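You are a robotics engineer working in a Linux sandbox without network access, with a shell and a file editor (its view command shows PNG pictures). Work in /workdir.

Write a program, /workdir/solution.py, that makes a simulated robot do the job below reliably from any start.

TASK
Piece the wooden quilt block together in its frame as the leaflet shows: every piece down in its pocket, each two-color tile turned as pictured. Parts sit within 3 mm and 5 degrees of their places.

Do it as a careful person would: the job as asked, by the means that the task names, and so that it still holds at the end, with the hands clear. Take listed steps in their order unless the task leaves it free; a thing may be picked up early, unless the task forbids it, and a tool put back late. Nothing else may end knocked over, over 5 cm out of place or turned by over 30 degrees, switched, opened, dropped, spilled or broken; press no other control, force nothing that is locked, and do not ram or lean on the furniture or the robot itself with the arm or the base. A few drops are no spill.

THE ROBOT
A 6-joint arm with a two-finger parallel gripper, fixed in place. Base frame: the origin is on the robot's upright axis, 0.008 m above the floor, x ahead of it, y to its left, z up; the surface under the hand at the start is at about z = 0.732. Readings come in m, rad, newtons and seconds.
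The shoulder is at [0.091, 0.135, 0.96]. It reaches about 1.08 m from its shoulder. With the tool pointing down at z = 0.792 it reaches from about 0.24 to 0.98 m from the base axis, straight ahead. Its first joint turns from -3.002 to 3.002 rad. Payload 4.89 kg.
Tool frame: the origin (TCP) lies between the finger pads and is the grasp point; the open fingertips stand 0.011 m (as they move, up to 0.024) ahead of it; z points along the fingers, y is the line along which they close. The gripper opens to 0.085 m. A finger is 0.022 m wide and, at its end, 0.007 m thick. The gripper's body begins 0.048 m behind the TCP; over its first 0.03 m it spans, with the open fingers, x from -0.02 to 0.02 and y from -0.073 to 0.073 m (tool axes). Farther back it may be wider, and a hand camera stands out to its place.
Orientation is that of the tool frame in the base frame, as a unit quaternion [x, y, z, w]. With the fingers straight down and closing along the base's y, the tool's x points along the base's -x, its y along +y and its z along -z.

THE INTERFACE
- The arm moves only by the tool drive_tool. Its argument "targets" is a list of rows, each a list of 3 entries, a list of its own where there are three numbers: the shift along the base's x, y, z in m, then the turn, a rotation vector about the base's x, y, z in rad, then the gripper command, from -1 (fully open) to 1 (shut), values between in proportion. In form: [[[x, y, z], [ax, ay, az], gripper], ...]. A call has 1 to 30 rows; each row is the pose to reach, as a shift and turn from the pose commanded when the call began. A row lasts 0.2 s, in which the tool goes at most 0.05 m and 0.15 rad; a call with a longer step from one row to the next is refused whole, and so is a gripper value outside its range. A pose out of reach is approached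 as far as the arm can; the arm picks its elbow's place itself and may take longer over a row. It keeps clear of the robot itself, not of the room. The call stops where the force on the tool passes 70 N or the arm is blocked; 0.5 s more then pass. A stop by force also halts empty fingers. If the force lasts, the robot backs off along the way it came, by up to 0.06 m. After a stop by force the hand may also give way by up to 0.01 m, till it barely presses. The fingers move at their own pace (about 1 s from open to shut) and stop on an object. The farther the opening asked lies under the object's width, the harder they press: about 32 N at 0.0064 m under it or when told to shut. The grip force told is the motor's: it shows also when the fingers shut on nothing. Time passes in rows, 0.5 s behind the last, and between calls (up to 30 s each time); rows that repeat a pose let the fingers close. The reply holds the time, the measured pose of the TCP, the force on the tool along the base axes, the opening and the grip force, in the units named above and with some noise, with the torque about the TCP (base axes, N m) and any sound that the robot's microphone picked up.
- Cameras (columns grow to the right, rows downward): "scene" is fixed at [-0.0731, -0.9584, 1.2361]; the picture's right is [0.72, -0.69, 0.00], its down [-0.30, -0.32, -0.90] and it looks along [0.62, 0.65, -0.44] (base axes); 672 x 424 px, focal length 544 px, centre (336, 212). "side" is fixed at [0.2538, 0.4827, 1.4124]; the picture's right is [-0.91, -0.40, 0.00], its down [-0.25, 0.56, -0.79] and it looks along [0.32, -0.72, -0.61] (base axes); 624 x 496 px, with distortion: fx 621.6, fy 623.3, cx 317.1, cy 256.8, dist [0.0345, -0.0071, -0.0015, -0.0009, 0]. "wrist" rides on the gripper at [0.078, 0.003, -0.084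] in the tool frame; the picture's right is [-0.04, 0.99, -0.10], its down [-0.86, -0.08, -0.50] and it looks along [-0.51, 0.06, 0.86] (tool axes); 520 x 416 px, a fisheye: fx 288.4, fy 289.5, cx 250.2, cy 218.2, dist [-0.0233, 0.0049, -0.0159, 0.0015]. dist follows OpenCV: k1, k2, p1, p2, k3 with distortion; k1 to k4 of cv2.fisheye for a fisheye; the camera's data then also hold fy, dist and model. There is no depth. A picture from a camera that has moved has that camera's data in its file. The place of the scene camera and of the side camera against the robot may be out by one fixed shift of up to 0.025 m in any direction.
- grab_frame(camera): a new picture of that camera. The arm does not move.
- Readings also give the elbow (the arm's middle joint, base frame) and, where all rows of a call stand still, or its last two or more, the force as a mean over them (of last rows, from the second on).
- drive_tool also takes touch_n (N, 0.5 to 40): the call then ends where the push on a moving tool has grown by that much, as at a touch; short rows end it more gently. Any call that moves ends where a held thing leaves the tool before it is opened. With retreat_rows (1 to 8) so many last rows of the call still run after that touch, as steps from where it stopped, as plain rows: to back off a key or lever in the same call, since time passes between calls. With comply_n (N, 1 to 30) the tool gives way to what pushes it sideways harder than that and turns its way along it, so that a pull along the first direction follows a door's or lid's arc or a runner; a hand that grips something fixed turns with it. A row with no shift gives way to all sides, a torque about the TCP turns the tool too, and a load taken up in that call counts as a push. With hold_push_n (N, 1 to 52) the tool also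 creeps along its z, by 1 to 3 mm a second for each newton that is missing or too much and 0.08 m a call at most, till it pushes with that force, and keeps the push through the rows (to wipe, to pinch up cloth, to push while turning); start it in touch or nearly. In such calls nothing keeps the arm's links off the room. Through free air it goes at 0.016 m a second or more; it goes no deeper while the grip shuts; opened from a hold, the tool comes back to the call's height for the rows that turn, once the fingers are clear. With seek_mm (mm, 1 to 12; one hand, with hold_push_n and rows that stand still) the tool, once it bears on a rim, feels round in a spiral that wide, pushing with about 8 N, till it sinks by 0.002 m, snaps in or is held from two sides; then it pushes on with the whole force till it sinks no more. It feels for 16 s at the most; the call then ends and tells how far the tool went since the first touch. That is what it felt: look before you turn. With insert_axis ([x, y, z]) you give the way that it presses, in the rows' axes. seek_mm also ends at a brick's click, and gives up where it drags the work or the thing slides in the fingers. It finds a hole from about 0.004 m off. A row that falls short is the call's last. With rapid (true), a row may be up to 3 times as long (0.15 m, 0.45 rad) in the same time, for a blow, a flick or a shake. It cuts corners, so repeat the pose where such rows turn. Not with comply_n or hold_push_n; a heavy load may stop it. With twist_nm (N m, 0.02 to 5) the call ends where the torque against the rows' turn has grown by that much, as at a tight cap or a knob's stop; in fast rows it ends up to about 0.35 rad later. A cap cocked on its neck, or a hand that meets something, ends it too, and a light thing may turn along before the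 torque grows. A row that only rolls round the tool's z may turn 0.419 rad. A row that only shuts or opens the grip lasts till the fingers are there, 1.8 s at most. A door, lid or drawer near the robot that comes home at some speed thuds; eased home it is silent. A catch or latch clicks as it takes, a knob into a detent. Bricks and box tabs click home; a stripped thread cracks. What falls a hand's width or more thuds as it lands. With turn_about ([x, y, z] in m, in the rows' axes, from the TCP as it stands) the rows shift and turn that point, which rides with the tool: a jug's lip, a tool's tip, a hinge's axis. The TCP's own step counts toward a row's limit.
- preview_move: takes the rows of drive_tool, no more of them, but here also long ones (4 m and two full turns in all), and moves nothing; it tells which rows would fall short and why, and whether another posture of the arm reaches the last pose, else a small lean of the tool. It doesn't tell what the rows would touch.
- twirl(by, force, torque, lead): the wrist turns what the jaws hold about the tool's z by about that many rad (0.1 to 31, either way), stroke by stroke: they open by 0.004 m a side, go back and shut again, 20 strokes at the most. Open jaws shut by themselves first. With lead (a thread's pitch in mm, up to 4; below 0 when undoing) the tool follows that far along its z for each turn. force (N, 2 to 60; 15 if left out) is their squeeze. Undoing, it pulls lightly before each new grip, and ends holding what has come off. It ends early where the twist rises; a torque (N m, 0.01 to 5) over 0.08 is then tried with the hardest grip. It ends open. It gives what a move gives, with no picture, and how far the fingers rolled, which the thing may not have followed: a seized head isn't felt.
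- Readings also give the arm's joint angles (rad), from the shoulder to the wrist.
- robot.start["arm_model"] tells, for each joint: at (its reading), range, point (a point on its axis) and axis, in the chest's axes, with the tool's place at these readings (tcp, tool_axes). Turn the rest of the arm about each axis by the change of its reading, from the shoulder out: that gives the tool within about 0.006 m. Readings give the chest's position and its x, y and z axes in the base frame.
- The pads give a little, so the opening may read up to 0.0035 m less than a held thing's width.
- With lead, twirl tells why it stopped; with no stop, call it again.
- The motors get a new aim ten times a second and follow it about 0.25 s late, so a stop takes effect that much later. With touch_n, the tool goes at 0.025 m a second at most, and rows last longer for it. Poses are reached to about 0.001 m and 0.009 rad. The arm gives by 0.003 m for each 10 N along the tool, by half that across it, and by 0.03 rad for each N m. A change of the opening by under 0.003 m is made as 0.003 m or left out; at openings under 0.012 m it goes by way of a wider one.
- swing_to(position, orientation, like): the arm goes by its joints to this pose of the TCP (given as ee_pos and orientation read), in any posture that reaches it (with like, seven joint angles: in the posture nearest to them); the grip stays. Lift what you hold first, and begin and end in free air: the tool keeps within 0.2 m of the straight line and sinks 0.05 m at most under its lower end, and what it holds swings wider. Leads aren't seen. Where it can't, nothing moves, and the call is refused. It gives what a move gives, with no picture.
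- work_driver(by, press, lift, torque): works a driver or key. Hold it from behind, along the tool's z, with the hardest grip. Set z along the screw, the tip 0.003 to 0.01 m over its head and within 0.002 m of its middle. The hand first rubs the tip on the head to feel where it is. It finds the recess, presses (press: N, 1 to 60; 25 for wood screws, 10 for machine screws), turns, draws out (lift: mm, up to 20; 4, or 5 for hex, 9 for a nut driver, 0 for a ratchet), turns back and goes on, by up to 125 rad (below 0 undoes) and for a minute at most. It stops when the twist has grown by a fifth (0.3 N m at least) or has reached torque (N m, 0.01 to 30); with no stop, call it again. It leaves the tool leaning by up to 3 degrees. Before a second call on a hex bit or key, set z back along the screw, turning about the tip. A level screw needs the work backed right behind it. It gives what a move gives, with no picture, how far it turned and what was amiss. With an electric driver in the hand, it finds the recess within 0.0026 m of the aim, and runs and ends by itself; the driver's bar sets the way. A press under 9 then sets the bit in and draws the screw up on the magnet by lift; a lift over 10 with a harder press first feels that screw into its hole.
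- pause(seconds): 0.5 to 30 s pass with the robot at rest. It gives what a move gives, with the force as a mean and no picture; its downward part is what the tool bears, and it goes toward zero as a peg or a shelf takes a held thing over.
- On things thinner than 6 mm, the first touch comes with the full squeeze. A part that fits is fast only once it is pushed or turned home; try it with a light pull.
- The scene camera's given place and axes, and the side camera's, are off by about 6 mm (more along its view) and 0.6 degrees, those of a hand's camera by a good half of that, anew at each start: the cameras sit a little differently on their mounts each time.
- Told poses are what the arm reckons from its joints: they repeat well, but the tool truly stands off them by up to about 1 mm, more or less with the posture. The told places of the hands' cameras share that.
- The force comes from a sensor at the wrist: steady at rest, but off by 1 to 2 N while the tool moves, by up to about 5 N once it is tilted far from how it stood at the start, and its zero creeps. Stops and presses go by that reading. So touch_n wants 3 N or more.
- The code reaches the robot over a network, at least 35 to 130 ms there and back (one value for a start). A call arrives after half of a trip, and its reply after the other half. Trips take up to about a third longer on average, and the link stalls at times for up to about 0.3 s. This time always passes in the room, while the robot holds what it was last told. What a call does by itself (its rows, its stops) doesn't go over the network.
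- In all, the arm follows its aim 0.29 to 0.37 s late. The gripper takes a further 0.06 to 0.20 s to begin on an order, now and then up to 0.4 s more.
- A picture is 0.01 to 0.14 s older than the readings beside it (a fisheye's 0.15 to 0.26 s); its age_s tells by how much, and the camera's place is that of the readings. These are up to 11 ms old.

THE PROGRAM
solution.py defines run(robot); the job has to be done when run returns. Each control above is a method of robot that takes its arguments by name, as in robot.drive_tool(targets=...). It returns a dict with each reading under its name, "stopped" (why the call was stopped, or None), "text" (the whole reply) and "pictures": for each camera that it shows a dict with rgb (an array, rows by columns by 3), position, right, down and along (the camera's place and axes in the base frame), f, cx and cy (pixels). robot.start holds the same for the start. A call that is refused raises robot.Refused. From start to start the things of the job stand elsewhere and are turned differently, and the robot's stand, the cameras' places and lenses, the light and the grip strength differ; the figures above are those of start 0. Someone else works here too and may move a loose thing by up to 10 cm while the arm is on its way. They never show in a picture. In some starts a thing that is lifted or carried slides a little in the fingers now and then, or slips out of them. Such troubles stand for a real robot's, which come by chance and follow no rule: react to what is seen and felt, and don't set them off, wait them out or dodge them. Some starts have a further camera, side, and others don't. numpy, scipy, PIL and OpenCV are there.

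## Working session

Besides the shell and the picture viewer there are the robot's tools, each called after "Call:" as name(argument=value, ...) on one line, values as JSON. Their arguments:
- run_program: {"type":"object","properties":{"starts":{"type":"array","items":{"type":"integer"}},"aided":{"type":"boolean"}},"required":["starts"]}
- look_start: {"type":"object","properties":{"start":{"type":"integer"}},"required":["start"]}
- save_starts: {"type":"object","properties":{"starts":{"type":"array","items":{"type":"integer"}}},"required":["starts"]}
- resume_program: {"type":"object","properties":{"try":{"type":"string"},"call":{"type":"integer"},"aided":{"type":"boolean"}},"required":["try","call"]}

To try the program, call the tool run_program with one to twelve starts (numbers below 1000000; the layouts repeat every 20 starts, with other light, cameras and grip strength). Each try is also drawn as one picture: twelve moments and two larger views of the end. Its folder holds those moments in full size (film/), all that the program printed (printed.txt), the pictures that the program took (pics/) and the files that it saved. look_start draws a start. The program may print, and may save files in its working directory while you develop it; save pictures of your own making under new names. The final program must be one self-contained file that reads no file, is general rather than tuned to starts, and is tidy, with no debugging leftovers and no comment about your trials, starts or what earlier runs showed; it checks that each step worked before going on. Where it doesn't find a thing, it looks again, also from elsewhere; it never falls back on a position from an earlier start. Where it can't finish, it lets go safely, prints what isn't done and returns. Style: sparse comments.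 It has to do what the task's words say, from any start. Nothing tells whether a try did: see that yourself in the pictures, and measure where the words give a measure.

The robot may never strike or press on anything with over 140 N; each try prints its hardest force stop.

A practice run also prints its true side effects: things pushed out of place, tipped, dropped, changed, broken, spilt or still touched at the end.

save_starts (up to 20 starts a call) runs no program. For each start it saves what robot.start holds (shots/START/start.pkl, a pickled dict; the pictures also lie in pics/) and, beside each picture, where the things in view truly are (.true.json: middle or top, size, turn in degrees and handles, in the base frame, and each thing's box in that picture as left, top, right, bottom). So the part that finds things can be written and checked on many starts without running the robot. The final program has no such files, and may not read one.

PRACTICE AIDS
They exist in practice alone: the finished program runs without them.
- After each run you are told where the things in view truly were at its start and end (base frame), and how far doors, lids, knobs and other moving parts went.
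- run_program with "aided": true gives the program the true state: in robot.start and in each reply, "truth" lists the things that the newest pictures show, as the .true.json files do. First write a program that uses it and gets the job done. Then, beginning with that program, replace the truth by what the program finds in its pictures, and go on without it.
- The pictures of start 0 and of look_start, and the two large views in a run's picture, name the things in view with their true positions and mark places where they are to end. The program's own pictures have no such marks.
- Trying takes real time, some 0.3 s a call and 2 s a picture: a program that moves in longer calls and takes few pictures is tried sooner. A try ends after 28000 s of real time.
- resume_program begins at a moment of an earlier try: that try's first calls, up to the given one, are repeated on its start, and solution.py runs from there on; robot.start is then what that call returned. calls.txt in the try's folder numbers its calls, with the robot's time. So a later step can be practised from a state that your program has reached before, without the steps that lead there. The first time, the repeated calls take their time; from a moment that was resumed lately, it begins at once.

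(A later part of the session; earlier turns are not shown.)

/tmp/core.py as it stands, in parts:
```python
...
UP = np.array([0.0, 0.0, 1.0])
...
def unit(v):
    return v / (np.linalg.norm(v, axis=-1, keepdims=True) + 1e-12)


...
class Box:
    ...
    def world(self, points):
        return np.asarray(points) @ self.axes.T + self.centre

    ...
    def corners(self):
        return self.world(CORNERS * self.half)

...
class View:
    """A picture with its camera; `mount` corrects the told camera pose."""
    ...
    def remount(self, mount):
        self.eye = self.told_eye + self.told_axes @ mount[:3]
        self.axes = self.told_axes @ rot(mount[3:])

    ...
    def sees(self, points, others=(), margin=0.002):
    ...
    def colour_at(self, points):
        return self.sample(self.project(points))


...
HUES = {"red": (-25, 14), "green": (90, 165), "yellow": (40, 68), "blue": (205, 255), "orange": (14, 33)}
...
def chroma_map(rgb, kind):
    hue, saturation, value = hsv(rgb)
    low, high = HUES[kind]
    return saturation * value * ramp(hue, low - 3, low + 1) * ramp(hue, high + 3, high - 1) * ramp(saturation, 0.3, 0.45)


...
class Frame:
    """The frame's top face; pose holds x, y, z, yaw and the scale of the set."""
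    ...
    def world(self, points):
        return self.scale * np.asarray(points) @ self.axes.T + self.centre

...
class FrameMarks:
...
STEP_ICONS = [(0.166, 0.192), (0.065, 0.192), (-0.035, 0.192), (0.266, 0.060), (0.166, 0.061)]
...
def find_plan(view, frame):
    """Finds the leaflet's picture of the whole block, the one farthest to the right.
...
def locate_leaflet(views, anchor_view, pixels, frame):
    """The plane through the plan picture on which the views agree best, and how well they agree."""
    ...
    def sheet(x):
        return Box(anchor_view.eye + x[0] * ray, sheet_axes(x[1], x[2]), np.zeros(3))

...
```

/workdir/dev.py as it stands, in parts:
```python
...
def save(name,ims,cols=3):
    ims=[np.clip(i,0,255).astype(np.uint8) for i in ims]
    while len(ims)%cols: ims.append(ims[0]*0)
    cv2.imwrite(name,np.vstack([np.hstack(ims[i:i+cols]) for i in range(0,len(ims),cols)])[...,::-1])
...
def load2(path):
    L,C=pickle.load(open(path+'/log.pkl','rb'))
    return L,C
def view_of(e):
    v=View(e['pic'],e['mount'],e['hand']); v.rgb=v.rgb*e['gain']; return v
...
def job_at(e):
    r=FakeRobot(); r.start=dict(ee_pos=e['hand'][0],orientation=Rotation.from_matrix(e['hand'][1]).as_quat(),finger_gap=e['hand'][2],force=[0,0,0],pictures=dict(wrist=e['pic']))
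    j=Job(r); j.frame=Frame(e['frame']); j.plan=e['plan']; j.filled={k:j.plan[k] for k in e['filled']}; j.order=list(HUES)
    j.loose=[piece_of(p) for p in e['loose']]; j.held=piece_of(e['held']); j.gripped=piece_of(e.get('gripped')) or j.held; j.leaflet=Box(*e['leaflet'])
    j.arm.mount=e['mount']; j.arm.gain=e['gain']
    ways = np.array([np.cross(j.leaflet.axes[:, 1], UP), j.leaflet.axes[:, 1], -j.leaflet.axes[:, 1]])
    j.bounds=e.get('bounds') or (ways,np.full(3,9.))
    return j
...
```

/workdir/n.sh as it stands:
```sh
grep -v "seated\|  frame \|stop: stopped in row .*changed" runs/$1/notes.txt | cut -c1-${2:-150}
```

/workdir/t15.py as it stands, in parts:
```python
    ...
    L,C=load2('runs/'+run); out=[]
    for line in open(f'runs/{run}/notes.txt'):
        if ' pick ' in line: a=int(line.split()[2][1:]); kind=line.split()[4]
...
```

View /tmp/a.png

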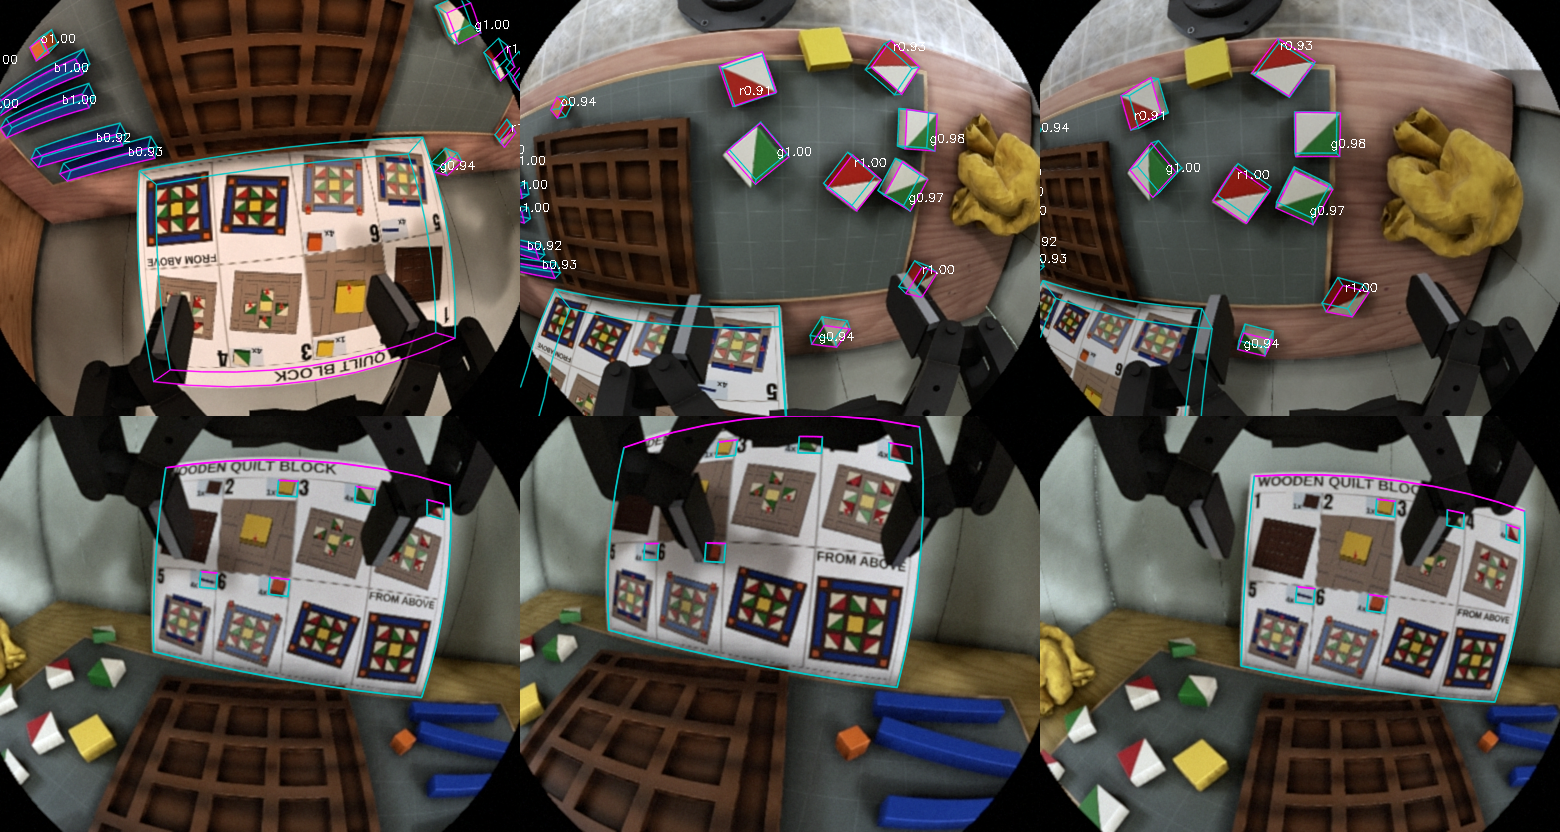

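```bash
cd /workdir && cat > t20.py <<'EOF'
from dev import *
import glob
runs={int(r.split('start')[1])%20:r for r in sorted(glob.glob('runs/00[987]_start*'),reverse=True)}
ims=[]
for n in range(20):
    L,C=load2(runs[n]); e=next(e for e in L if e['bounds'] is not None); j=job_at(e)
    ahead=unit(np.cross(j.leaflet.axes[:,1],UP)); left=np.cross(UP,ahead)
    o=j.leaflet.world((-.03,0,-.149)); o[2]=j.frame.foot-.008
    a,l=np.meshgrid(np.arange(.22,-.42,-.004),np.arange(.8,-.7,-.004),indexing='ij')
    P=o+a[...,None]*ahead+l[...,None]*left
    im=np.zeros(P.shape); best=np.zeros(a.shape)
    for x in [L[0]]+L[2:14]:
        v=View(x['pic'],e['mount'],x['hand']); w=v.sees(P,margin=.004)*unit(v.eye-P)[...,2]; m=w>best
        im[m]=(v.colour_at(P)*e['gain'])[m]*1.3; best[m]=w[m]
    im=np.clip(im,0,255).astype(np.uint8)
    for d in (0,.1): im[int((.22-d)/.004),::3]=(255,0,255)
    cv2.putText(im,str(n),(2,14),0,.5,(255,255,0)); ims.append(im)
    pc=np.concatenate([p.corners() for p in j.loose]); cc=np.array([p.centre for p in j.loose])
    print(n,'yaw %.1f lean %.2f foot %.3f y %.3f top %.3f piece corner %.3f centre %.3f left %.2f right %.2f frame y %.2f'%(np.degrees(np.arctan2(ahead[1],ahead[0])),-j.leaflet.axes[2,0],o[0],o[1],(j.leaflet.world((-.03,0,.149))-o)@ahead,((pc-o)@ahead).max(),((cc-o)@ahead).max(),((pc-o)@left).max(),((pc-o)@left).min(),(j.frame.centre-o)@left))
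save('/tmp/a.png',ims,4)
EOF
python t20.py
```

```text
0 yaw -3.6 lean 0.26 foot 0.736 y -0.281 top 0.077 piece corner -0.006 centre -0.036 left 0.43 right -0.46 frame y 0.01
1 yaw -2.8 lean 0.25 foot 0.727 y -0.176 top 0.074 piece corner 0.018 centre -0.012 left 0.42 right -0.40 frame y 0.00
2 yaw 1.1 lean 0.25 foot 0.652 y -0.076 top 0.074 piece corner 0.086 centre 0.057 left 0.44 right -0.46 frame y -0.01
3 yaw -2.5 lean 0.24 foot 0.788 y -0.144 top 0.071 piece corner 0.082 centre 0.054 left 0.44 right -0.38 frame y -0.01
4 yaw -2.0 lean 0.25 foot 0.809 y -0.129 top 0.074 piece corner 0.018 centre -0.009 left 0.43 right -0.42 frame y -0.01
5 yaw -3.6 lean 0.25 foot 0.770 y -0.280 top 0.074 piece corner 0.045 centre 0.013 left 0.44 right -0.37 frame y 0.02
6 yaw -6.9 lean 0.25 foot 0.601 y -0.324 top 0.074 piece corner 0.006 centre -0.025 left 0.44 right -0.42 frame y 0.00
7 yaw -2.7 lean 0.25 foot 0.770 y -0.204 top 0.074 piece corner 0.032 centre 0.004 left 0.44 right -0.35 frame y 0.00
8 yaw 6.8 lean 0.25 foot 0.717 y -0.168 top 0.074 piece corner 0.007 centre -0.022 left 0.51 right -0.34 frame y -0.01
9 yaw -6.7 lean 0.26 foot 0.629 y -0.159 top 0.077 piece corner 0.005 centre -0.024 left 0.39 right -0.40 frame y 0.00
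10 yaw 0.0 lean 0.25 foot 0.745 y -0.054 top 0.074 piece corner 0.069 centre 0.040 left 0.43 right -0.37 frame y -0.00
11 yaw 1.3 lean 0.25 foot 0.719 y -0.158 top 0.074 piece corner 0.038 centre 0.007 left 0.40 right -0.33 frame y 0.01
12 yaw -2.5 lean 0.24 foot 0.793 y -0.291 top 0.071 piece corner 0.014 centre -0.018 left 0.44 right -0.41 frame y 0.00
13 yaw 3.1 lean 0.24 foot 0.821 y -0.209 top 0.071 piece corner 0.000 centre -0.030 left 0.41 right -0.35 frame y -0.00
14 yaw 5.2 lean 0.24 foot 0.807 y -0.069 top 0.071 piece corner 0.004 centre -0.026 left 0.42 right -0.38 frame y 0.02
15 yaw 3.3 lean 0.26 foot 0.800 y -0.184 top 0.077 piece corner 0.051 centre 0.025 left 0.44 right -0.38 frame y 0.01
16 yaw -4.9 lean 0.25 foot 0.641 y -0.268 top 0.074 piece corner -0.003 centre -0.036 left 0.44 right -0.37 frame y 0.00
17 yaw 4.8 lean 0.24 foot 0.796 y -0.154 top 0.071 piece corner -0.007 centre -0.039 left 0.45 right -0.34 frame y 0.00
18 yaw 1.2 lean 0.25 foot 0.760 y -0.077 top 0.074 piece corner 0.037 centre 0.008 left 0.44 right -0.35 frame y -0.01
19 yaw 3.6 lean 0.25 foot 0.679 y -0.177 top 0.074 piece corner 0.080 centre 0.054 left 0.44 right -0.38 frame y -0.00
```

View /tmp/a.png

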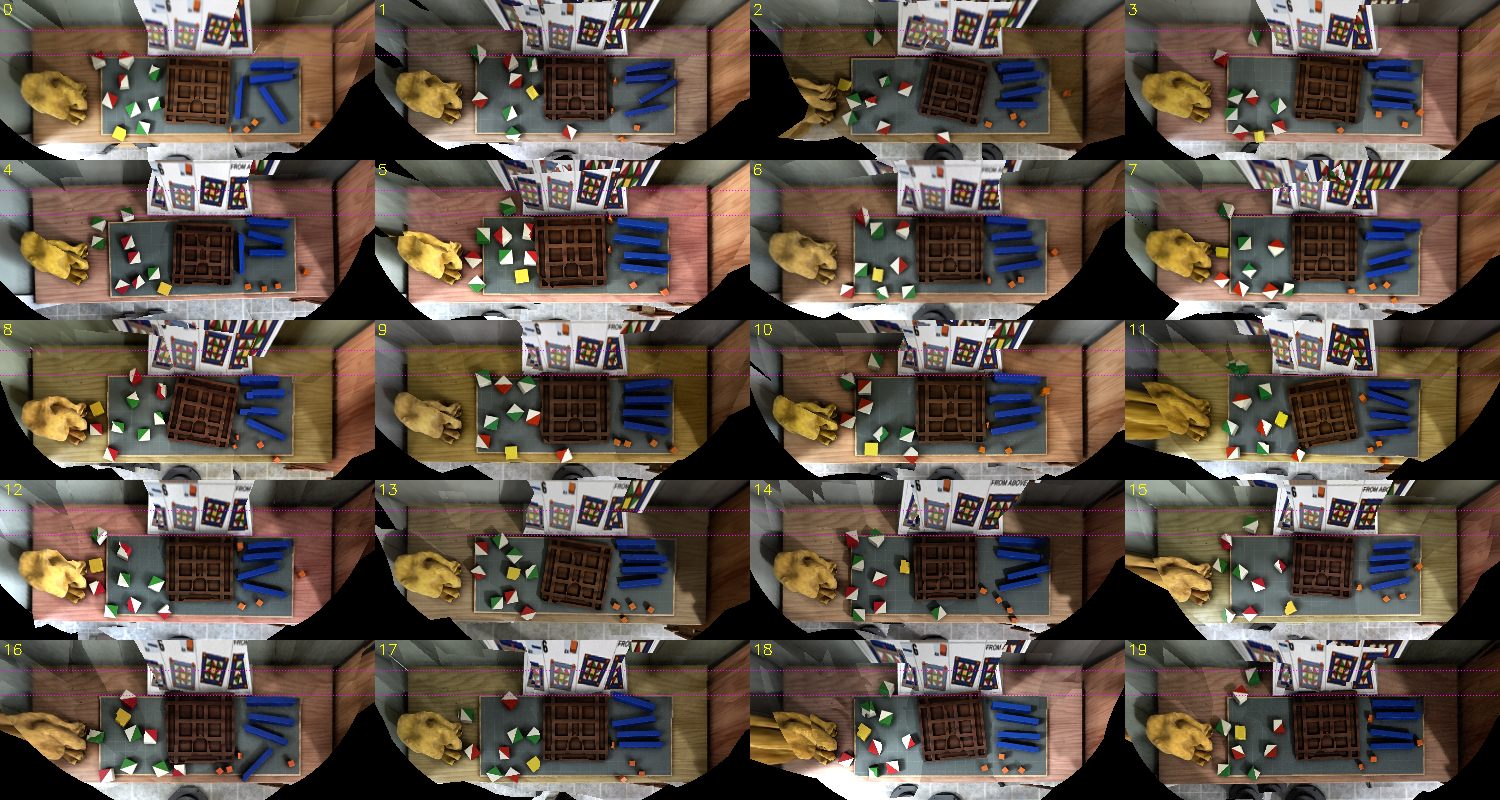

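```bash
cd /workdir && cat > t21.py <<'EOF'
from dev import *
import glob
patch = np.array([(0, y, z) for y in np.linspace(-0.013, 0.013, 18) for z in np.linspace(-0.011, 0.011, 18)])
D={}
for run in sorted(glob.glob('runs/00[789]_start*')):
    L,_=load2(run); n=int(next(l for l in open(run+'/notes.txt') if 'sheet' in l).split()[2][1:])
    fr=Frame(L[8]['frame']); vs=[view_of(e) for e in L[:n+1]]
    for v in vs[:8]: v.remount(L[8]['mount']); v.rgb=v.rgb*L[8]['gain']
    px=find_plan(vs[n],fr); sheet,a=locate_leaflet([vs[2]]+vs[6:],vs[n],px,fr)
    D[run]=[[v.colour_at(sheet.world(patch+(0,*ic)))*v.sees(sheet.world(patch+(0,*ic)))[:,None] for v in vs[7:]] for ic in STEP_ICONS]
pickle.dump(D,open('/tmp/icons.pkl','wb'))
ims=[]
for run,d in D.items():
    ims.append(np.pad(cv2.resize(np.vstack([np.hstack([ic[k].reshape(18,18,3).transpose(1,0,2)[::-1,::-1] for ic in d]) for k in (0,1)]),None,fx=3,fy=3)*1.4,((4,4),(4,4),(0,0))))
    if run.endswith('31'):
        for ic in d:
            rgb=np.concatenate(ic); print({k:int(np.maximum(chroma_map(rgb,k)-12,0).sum()) for k in HUES})
save('/tmp/a.png',ims,5)
EOF
python t21.py; grep -h sheet runs/00[789]*/notes.txt | grep -o "\['.*" | sort | uniq -c;  for r in runs/00[789]*; do echo $(grep -h -m1 " leaflet [rg]" $r/notes.txt | awk '{print $5}') $(grep -h -m1 -o "\['.*" $r/notes.txt); done | sort | uniq -c; sh n.sh 009_start20 | tail -n 78 | head -30
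```

```text
{'red': 0, 'green': 0, 'yellow': 12833, 'blue': 0, 'orange': 0}
{'red': 0, 'green': 1268, 'yellow': 0, 'blue': 0, 'orange': 0}
{'red': 0, 'green': 0, 'yellow': 0, 'blue': 0, 'orange': 0}
{'red': 0, 'green': 0, 'yellow': 0, 'blue': 0, 'orange': 0}
{'red': 6369, 'green': 0, 'yellow': 0, 'blue': 0, 'orange': 7290}
      2 ['yellow', 'green', 'orange', 'blue', 'red']
     14 ['yellow', 'green', 'red', 'blue', 'orange']
      5 ['yellow', 'red', 'green', 'blue', 'orange']
      5 g0r3g3r0r2g1r1g2 ['yellow', 'red', 'green', 'blue', 'orange']
      1 r0g3r3g0g2r1g1r2
      2 r0g3r3g0g2r1g1r2 ['yellow', 'green', 'orange', 'blue', 'red']
     14 r0g3r3g0g2r1g1r2 ['yellow', 'green', 'red', 'blue', 'orange']
 413 c217 v62   held [ 0.106 -0.002  0.849] -0.00 0.84 0.84
 415 c219 v63   held [-0.488 -0.1    1.352] -0.00 0.72 0.72
 423 c222 v63   insert 1.50 False False True dip -3.88 end [-0.229 -0.335  0.121] [ 2.6 -0.4 -0.3] [1.5 0.6 0.7]
 432 c227 v64   press (1, 1) True 0.70 0.00 0.00
 436 c230 v65 pick blue [ 0.55  -0.43   0.748] [-0.799  0.284 -0.835] 1.00
 440 c233 v66   gauge -0.59 0.97 1.00 1.00
 440 c233 v66   exact z 0.00 tilt 0.00 1.00 yaw -7.28 swing 0.00 risk 0.00 cost 0.04
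 446 c235 v66   gap 19.50 19.61 off [ 0.158 -0.62   0.179] [-0.1  1.8  0.5]
 446 c235 v66 place (0, -2) 2 0.00 -6.57
 448 c237 v67   held [0.022 0.267 0.393] 0.00 0.82 0.82
 451 c239 v68   held [-0.019 -0.073  0.196] 0.00 0.92 0.92
 459 c242 v68   insert 1.50 False False True dip -2.72 end [-0.195 -0.105  0.228] [2.9 1.1 0.8] [0.9 1.8 0.7]
 468 c247 v69   press (0, -2) True 0.79 0.00 0.00
 472 c250 v70 pick blue [ 0.513 -0.553  0.748] [-0.077  0.156 -0.238] 1.00
 478 c253 v71   gauge -1.05 2.44 1.00 1.00
 478 c253 v71   exact z 0.00 tilt 0.00 1.00 yaw 30.82 swing -0.00 risk 0.00 cost 0.04
 483 c255 v71   gap 19.50 19.61 off [-0.25  -0.36  -0.229] [0.5 0.5 0.9]
 483 c255 v71 place (0, 2) 0 0.00 -6.48
 488 c257 v72   held [0.172 0.209 0.692] 0.00 0.82 0.82
 488 c259 v72     stop: INJECTED the held thing left the tool 3
 488 c259 v72 TROUBLE the piece slipped out of the fingers
 498 c265 v74 refind 0.92 [ 0.586 -0.258  0.757 -0.112  0.98 ]
 510 c273 v77   press (0, 2) True 7.08 0.00 0.00
 512 c274 v77 inspect 10 yyy yyy yyy yyy yyy yyy yyy yyy yyy nn? nnn ?nn ?nn nnn nnn ?yy ?y?
 513 c276 v78 pick blue [ 0.597 -0.159  0.764] [-0.508 -0.113  0.371] 1.00
 518 c279 v79   gauge -12.72 34.83 1.00 0.65
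 518 c279 v79   exact z 15.19 tilt 34.83 1.00 yaw -6.55 swing 0.00 risk 5.66 cost 6.75
 522 c280 v79 TROUBLE the fingers met something beside the strip
 529 c286 v81 refind 0.96 [ 0.585 -0.258  0.757 -0.113  0.98 ]
 541 c294 v84   press (0, 2) True 6.88 0.00 0.00
```

View /tmp/a.png

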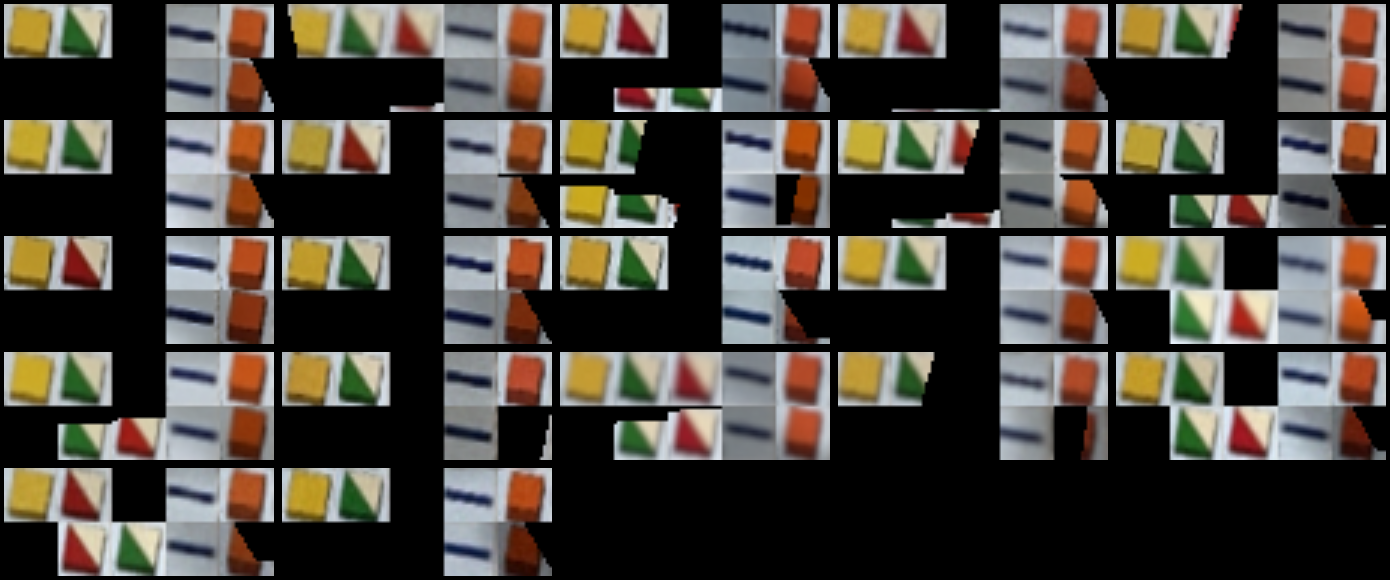

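```bash
cd /workdir && cat > drops.py <<'EOF'
from dev import *
import sys,re
for run in sys.argv[1:]:
    L,C=load2('runs/'+run)
    for line in open(f'runs/{run}/notes.txt'):
        if 'left the tool' in line and 'stop:' in line:
            i=int(line.split()[2][1:])
            if i+2>=len(L): continue
            e=L[i+1]; j=job_at(e); kind=j.gripped.kind
            loc=lambda p:(1000*(np.array(p)-j.frame.centre)@j.frame.axes).round().astype(int).tolist()
            before=[t for x in L[max(i-4,0):i+1] for t in x['truth']]
            new=[t for x in L[i+1:i+3] for t in x['truth'] if t['name'].startswith(kind) and not any(np.linalg.norm(np.subtract(t['centre'],b['centre']))<.002 for b in before)]
            print(run[4:],'v%d'%i,'INJ' if 'INJ' in line else 'real',kind,'hand',loc(e['hand'][0])[:2],'->',[(loc(t['centre']),t['tilt']) for t in new[:1]])
EOF
python drops.py 009_start32 009_start36 009_start25 009_start39 009_start28; sh n.sh 009_start32 | grep -B8 -m1 LOST | tail -4;  sh n.sh 009_start39 | grep -A1 "pick orange" | head -24
```

```text
start32 v34 INJ green hand [-3, 61] -> [([-10, 101, 17], 15)]
start32 v51 INJ red hand [-27, 93] -> [([-69, 134, 7], 36)]
start32 v68 INJ red hand [-79, -60] -> [([-56, -39, 15], 28)]
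start32 v75 INJ red hand [-82, -60] -> [([-59, -58, 3], 0)]
start32 v92 INJ blue hand [-6, -197] -> [([33, -223, -9], 0)]
start32 v99 INJ blue hand [-58, -172] -> [([-33, -201, -9], 0)]
start32 v106 INJ blue hand [-98, -77] -> [([-94, -88, 17], 139)]
start32 v113 INJ blue hand [-89, -103] -> [([-103, -87, 16], 138)]
start32 v120 INJ blue hand [-134, -55] -> [([-1051, -229, -756], 90)]
start32 v139 INJ blue hand [-125, -1] -> [([-101, -24, 11], 30)]
start32 v180 INJ orange hand [-36, -135] -> [([-55, -211, -9], 0)]
start36 v23 INJ red hand [-20, 59] -> [([19, 98, 11], 0)]
start36 v40 INJ red hand [-51, 198] -> []
start36 v47 INJ red hand [-80, -2] -> [([-52, 80, 11], 0)]
start36 v59 INJ green hand [-84, 22] -> [([-66, 104, 11], 0)]
start36 v66 real green hand [-80, -62] -> [([-62, -56, 7], 11)]
start36 v78 INJ green hand [40, 59] -> [([43, 108, 11], 0)]
start36 v100 INJ blue hand [10, -272] -> []
start36 v122 INJ blue hand [35, -277] -> []
start36 v134 INJ orange hand [-43, -286] -> []
start36 v153 INJ orange hand [-182, -79] -> []
start36 v179 INJ orange hand [-125, -110] -> [([210, 10, -756], 90)]
start25 v19 INJ green hand [-45, 243] -> [([-44, 317, -9], 0)]
start25 v41 INJ green hand [-55, 40] -> [([-50, 60, 13], 21)]
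start25 v50 INJ green hand [-77, -5] -> [([-61, -1, 3], 0)]
start25 v67 INJ orange hand [105, -161] -> []
start25 v79 INJ orange hand [-121, 27] -> [([-92, -49, 11], 0)]
start25 v91 INJ blue hand [15, -266] -> []
start25 v103 INJ blue hand [-15, 52] -> [([14, -39, 23], 0)]
start25 v110 INJ blue hand [-13, 21] -> []
start25 v117 INJ blue hand [-19, 110] -> [([0, 109, 3], 180)]
start25 v129 INJ blue hand [-123, -25] -> [([-111, -57, 11], 180)]
start25 v136 INJ blue hand [-131, -46] -> [([-115, -47, 11], 90)]
start25 v163 INJ red hand [50, 263] -> []
start25 v170 INJ red hand [45, 87] -> [([68, 168, -9], 0)]
start39 v34 INJ green hand [-83, 144] -> [([-58, 192, 1], 36)]
start39 v41 INJ green hand [-76, 130] -> [([-52, 203, 4], 32)]
start39 v53 INJ red hand [-2, 167] -> [([3, 192, -9], 0)]
start39 v75 INJ red hand [-13, 77] -> [([42, 157, -9], 0)]
start39 v97 INJ blue hand [3, -195] -> []
start39 v109 INJ blue hand [30, -25] -> []
start39 v127 real orange hand [72, 115] -> [([102, 102, 6], 28)]
start39 v135 INJ orange hand [37, 107] -> [([71, 97, 22], 90)]
start28 v23 INJ green hand [-76, 26] -> [([-51, 95, 10], 0)]
start28 v30 INJ green hand [-76, -1] -> [([-52, 62, 10], 0)]
start28 v72 INJ red hand [32, 142] -> []
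start28 v89 INJ blue hand [-2, 43] -> [([41, -25, 21], 0)]
start28 v97 INJ blue hand [-19, 105] -> [([0, 100, 2], 0)]
start28 v137 INJ orange hand [-155, -327] -> []
 922 c525 v172 survey (0.0, 0.0, 0.13) [1]
 924 c527 v173 survey (0.02, 0.17, 0.14) [1]
 924 c527 v173 loose o1.00 o0.96 o0.90 o0.83
 924 c527 v173 LOST blue
 759 c415 v120 pick orange [ 0.51  -0.555  0.747] [ 0.016  0.105 -0.563] 0.90
 764 c418 v121   gauge 0.51 1.71 0.90 0.83
--
 798 c435 v125 pick orange [ 0.439 -0.389  0.747] [ 0.434 -0.337 -0.68 ] 1.00
 802 c438 v126   gauge 0.22 1.53 0.96 0.96
--
 838 c460 v133 pick orange [ 0.637 -0.077  0.764] [-0.386  0.277  0.6  ] 0.90
 842 c463 v134   gauge -16.71 25.86 1.00 0.42
--
 879 c485 v141 pick orange [ 0.616 -0.07   0.765] None None
 879 c485 v141 TROUBLE the corner block is not where it was
--
 899 c498 v147 pick orange [ 0.616 -0.071  0.764] None None
 899 c498 v147 TROUBLE the corner block is not where it was
--
 917 c511 v153 pick orange [ 0.616 -0.07   0.764] None None
 917 c511 v153 TROUBLE the corner block is not where it was
--
 935 c524 v159 pick orange [ 0.616 -0.07   0.764] None None
 935 c524 v159 TROUBLE the corner block is not where it was
--
 953 c537 v165 pick orange [ 0.616 -0.07   0.765] None None
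 953 c537 v165 TROUBLE the corner block is not where it was
--
```

```bash
cd /workdir && wc -l src/*.py && cat src/a_geom.py && cat build.sh
```

```text
  223 src/a_geom.py
  292 src/b_piece.py
  155 src/c_frame.py
  126 src/d_leaflet.py
  131 src/e_arm.py
  679 src/f_job.py
   52 src/z_dev.py
 1658 total
"""Pieces a wooden quilt block together in its frame, as the leaflet behind it shows."""
import itertools

import cv2
import numpy as np
from scipy import ndimage
from scipy.spatial.transform import Rotation

# Proportions of the set in m; one scale factor for all of them is measured on the frame.
FRAME_HALF = 0.124
PITCH = 0.058
BORDER = 0.104
TILE = 0.044
BAR = 0.020
STRIP = 0.160
THICK = 0.019
PLAY = 0.0007
BEVEL = 0.0006
POCKET_DEPTH = 0.0073
BENCH_Z = 0.732

MAX_GAP = 0.085
UP = np.array([0.0, 0.0, 1.0])
DOWN = np.diag([-1.0, 1.0, -1.0])
CORNERS = np.array(list(itertools.product((-1.0, 1.0), repeat=3)))
SQUARE = np.array([[1.0, 1.0], [-1.0, 1.0], [-1.0, -1.0], [1.0, -1.0]])


def rot(vector):
    return cv2.Rodrigues(np.asarray(vector, float))[0]


def rot_z(angle):
    return rot([0.0, 0.0, angle])


def rotvec(matrix):
    return Rotation.from_matrix(matrix).as_rotvec()


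def unit(v):
    return v / (np.linalg.norm(v, axis=-1, keepdims=True) + 1e-12)


def wrap(angle, period=2 * np.pi):
    return (angle + period / 2) % period - period / 2


def tip_reach(gap):
    """How far the fingertips stand ahead of the TCP; they swing on an arc."""
    return np.sqrt(0.0571 ** 2 - (gap / 2 - 0.006) ** 2) - 0.0328


class Box:
    def __init__(self, centre, axes, half):
        self.centre = np.array(centre, float)
        self.axes = np.array(axes, float)
        self.half = np.array(half, float)

    def world(self, points):
        return np.asarray(points) @ self.axes.T + self.centre

    def local(self, points):
        return (np.asarray(points) - self.centre) @ self.axes

    def corners(self):
        return self.world(CORNERS * self.half)

    def distance(self, points):
        q = np.abs(self.local(points)) - self.half
        return np.linalg.norm(np.maximum(q, 0), axis=-1) + np.minimum(q.max(-1), 0)

    def summit(self):
        return self.centre[2] + np.abs(self.axes[2]) @ self.half

    def skin(self, step=0.005):
        lines = [np.linspace(-h, h, int(np.ceil(2 * h / step)) + 1) for h in self.half]
        points = np.stack(np.meshgrid(*lines), -1).reshape(-1, 3)
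        return self.world(points[(np.abs(points) > self.half - 1e-9).any(1)])

    def hides(self, eye, points, margin=0.0):
        origin = self.local(eye)
        way = self.local(points) - origin
        way = np.where(np.abs(way) < 1e-9, 1e-9, way)
        a, b = (-self.half - margin - origin) / way, (self.half + margin - origin) / way
        enter, leave = np.minimum(a, b).max(-1), np.maximum(a, b).min(-1)
        return (enter < leave) & (enter < 1) & (leave > 0)


def finger_boxes(position, axes, gap):
    tip, inner = tip_reach(gap), gap / 2
    spans = [((-0.035, -0.045, -0.14), (0.035, 0.045, -0.061))]
    for side in (-1, 1):
        spans += [((-0.011, side * inner, tip - 0.04), (0.011, side * (inner + 0.008), tip)),
                  ((-0.009, side * inner, tip - 0.04), (0.009, side * (inner + 0.015), tip - 0.015)),
                  ((-0.018, side * inner, -0.09), (0.018, side * (inner + 0.033), tip - 0.038)),
                  ((-0.018, side * inner, -0.09), (0.018, side * 0.073, tip - 0.052))]
    return [Box(position + axes @ np.add(a, b) / 2, axes, np.abs(np.subtract(b, a)) / 2) for a, b in spans]


class View:
    """A picture with its camera; `mount` corrects the told camera pose."""

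    def __init__(self, picture, mount=np.zeros(6), hand=None):
        self.rgb = np.asarray(picture["rgb"], np.float32)
        self.told_eye = np.array(picture["position"], float)
        u, _, vt = np.linalg.svd(np.array([picture[k] for k in ("right", "down", "along")], float).T)
        self.told_axes = u @ vt
        self.focal = np.array([picture["f"], picture.get("fy", picture["f"])], float)
        self.middle = np.array([picture["cx"], picture["cy"]], float)
        self.dist = np.array(picture.get("dist", np.zeros(5)), float)
        self.fisheye = picture.get("model") == "fisheye"
        self.hand = hand
        self.blockers = finger_boxes(*hand) if hand else []
        self.remount(mount)

    def remount(self, mount):
        self.eye = self.told_eye + self.told_axes @ mount[:3]
        self.axes = self.told_axes @ rot(mount[3:])

    def bend(self, t):
        k, t2 = self.dist, t * t
        if self.fisheye:
            return 1 + t2 * (k[0] + t2 * (k[1] + t2 * (k[2] + t2 * k[3])))
        return 1 + t2 * (k[0] + t2 * k[1])

    def project(self, points):
        d = (points - self.eye) @ self.axes
        r = np.hypot(d[..., 0], d[..., 1]) + 1e-12
        t = np.arctan2(r, d[..., 2]) if self.fisheye else r / np.maximum(d[..., 2], 1e-3)
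        return self.middle + self.focal * d[..., :2] * (t * self.bend(np.minimum(t, 1.2)) / r)[..., None]

    def rays(self, pixels):
        m = (np.asarray(pixels, float) - self.middle) / self.focal
        bent = t = np.linalg.norm(m, axis=-1) + 1e-12
        for _ in range(8):
            t = bent / self.bend(np.minimum(t, 1.2))
        angle = t if self.fisheye else np.arctan(t)
        d = np.concatenate([m * (np.sin(angle) / bent)[..., None], np.cos(angle)[..., None]], -1)
        return d @ self.axes.T

    def on_level(self, pixels, z):
        d = self.rays(pixels)
        return self.eye + d * ((z - self.eye[2]) / np.minimum(d[..., 2], -1e-3))[..., None]

    def sees(self, points, others=(), margin=0.002):
        pixels = self.project(points)
        ok = ((pixels > 4) & (pixels < np.array(self.rgb.shape[1::-1]) - 5)).all(-1)
        if self.fisheye:
            ok &= unit(points - self.eye) @ self.axes[:, 2] > np.cos(0.93)
        for box in itertools.chain(self.blockers, others):
            ok &= ~box.hides(self.eye, points, margin)
        return ok

    def sample(self, pixels, image=None):
        image = self.rgb if image is None else image
        flat = np.asarray(pixels, np.float32).reshape(-1, 2)
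        n = len(flat)
        grid = np.resize(flat, (n // 512 + 1, 512, 2))
        out = cv2.remap(image, grid, None, cv2.INTER_LINEAR, borderMode=cv2.BORDER_REPLICATE)
        return out.reshape((-1,) + image.shape[2:])[:n].reshape(pixels.shape[:-1] + image.shape[2:])

    def colour_at(self, points):
        return self.sample(self.project(points))


def trace_edges(view, points, spans, outward, reach, darker=None, inside=None):
    """Looks up to `reach` px across short model edges (point +- span) for the edge in the picture.

    `darker` marks edges at which the picture has to darken outward; `inside` gives the colour expected
    on each edge's inner side. Returns the pixels found, the outward normals and the contrasts.
    """
    line = view.project(points[:, None] + np.linspace(-0.85, 0.85, 7)[:, None] * spans[:, None])
    along = unit(line[:, -1] - line[:, 0])
    normal = np.stack([-along[:, 1], along[:, 0]], -1)
    normal[((view.project(points + 0.001 * outward) - line[:, 3]) * normal).sum(-1) < 0] *= -1
    steps = np.arange(-reach - 3, reach + 3.01, 0.5)
    profile = view.sample(line[:, :, None] + steps[:, None] * normal[:, None, None]).mean(1)
    slope = 2 * ndimage.gaussian_filter1d(profile, 1.4, axis=1, order=1, mode="nearest")
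    strength = np.linalg.norm(slope, axis=-1)
    if darker is not None:
        strength[darker] = np.maximum(-slope[darker] @ [0.8, 0.5, 0.3], 0)
    mid = strength[:, 1:-1]
    peak = (mid >= strength[:, :-2]) & (mid > strength[:, 2:]) & (np.abs(steps[1:-1]) <= reach)
    merit = peak * mid * np.exp(-0.5 * (steps[1:-1] / (0.7 * reach)) ** 2)
    if inside is not None:
        unlike = np.linalg.norm(np.roll(profile, 4, 1) - inside[:, None], axis=-1)
        unlike /= 0.3 * np.linalg.norm(inside, axis=-1, keepdims=True) + 5
        merit /= 1 + unlike[:, 1:-1] ** 2
    best, rows = np.argmax(merit, 1), np.arange(len(points))
    a, b, c = (strength[rows, best + k] for k in range(3))
    shift = steps[best + 1] + 0.25 * np.clip((a - c) / np.minimum(a - 2 * b + c, -1e-6), -1, 1)
    return line[:, 3] + shift[:, None] * normal, normal, b * peak[rows, best]


def robust_fit(residuals, start, centre, spread, softness, worth=1.0, rounds=2):
    """Gauss-Newton with Cauchy weights on pixel residuals and a Gaussian prior (centre, spread)."""
    x, spread = np.array(start, float), np.array(spread)
    for _ in range(rounds):
        r = residuals(x)
        jac = np.stack([(residuals(x + 1e-5 * e) - r) / 1e-5 for e in np.eye(len(x))], 1)
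        step = np.zeros(len(x))
        for _ in range(4):
            weighted = jac.T * worth / (softness ** 2 + (r + jac @ step) ** 2)
            step = -np.linalg.solve(weighted @ jac + np.diag(spread ** -2.0), weighted @ r + (x - centre) / spread ** 2)
        x = x + step
    return x


def hsv(rgb):
    out = cv2.cvtColor(np.asarray(rgb, np.float32).reshape(-1, 1, 3), cv2.COLOR_RGB2HSV).reshape(np.shape(rgb))
    return np.where(out[..., 0] > 300, out[..., 0] - 360, out[..., 0]), out[..., 1], out[..., 2]


def ramp(x, zero, one):
    return np.clip((x - zero) / (one - zero), 0, 1)


def level_grid(low, high, z, step):
    x, y = np.meshgrid(np.arange(low[0], high[0], step), np.arange(low[1], high[1], step), indexing="ij")
    return np.stack([x, y, np.full_like(x, z)], -1)


cat src/[a-z]_*.py > solution.py && python -m py_compile solution.py
```

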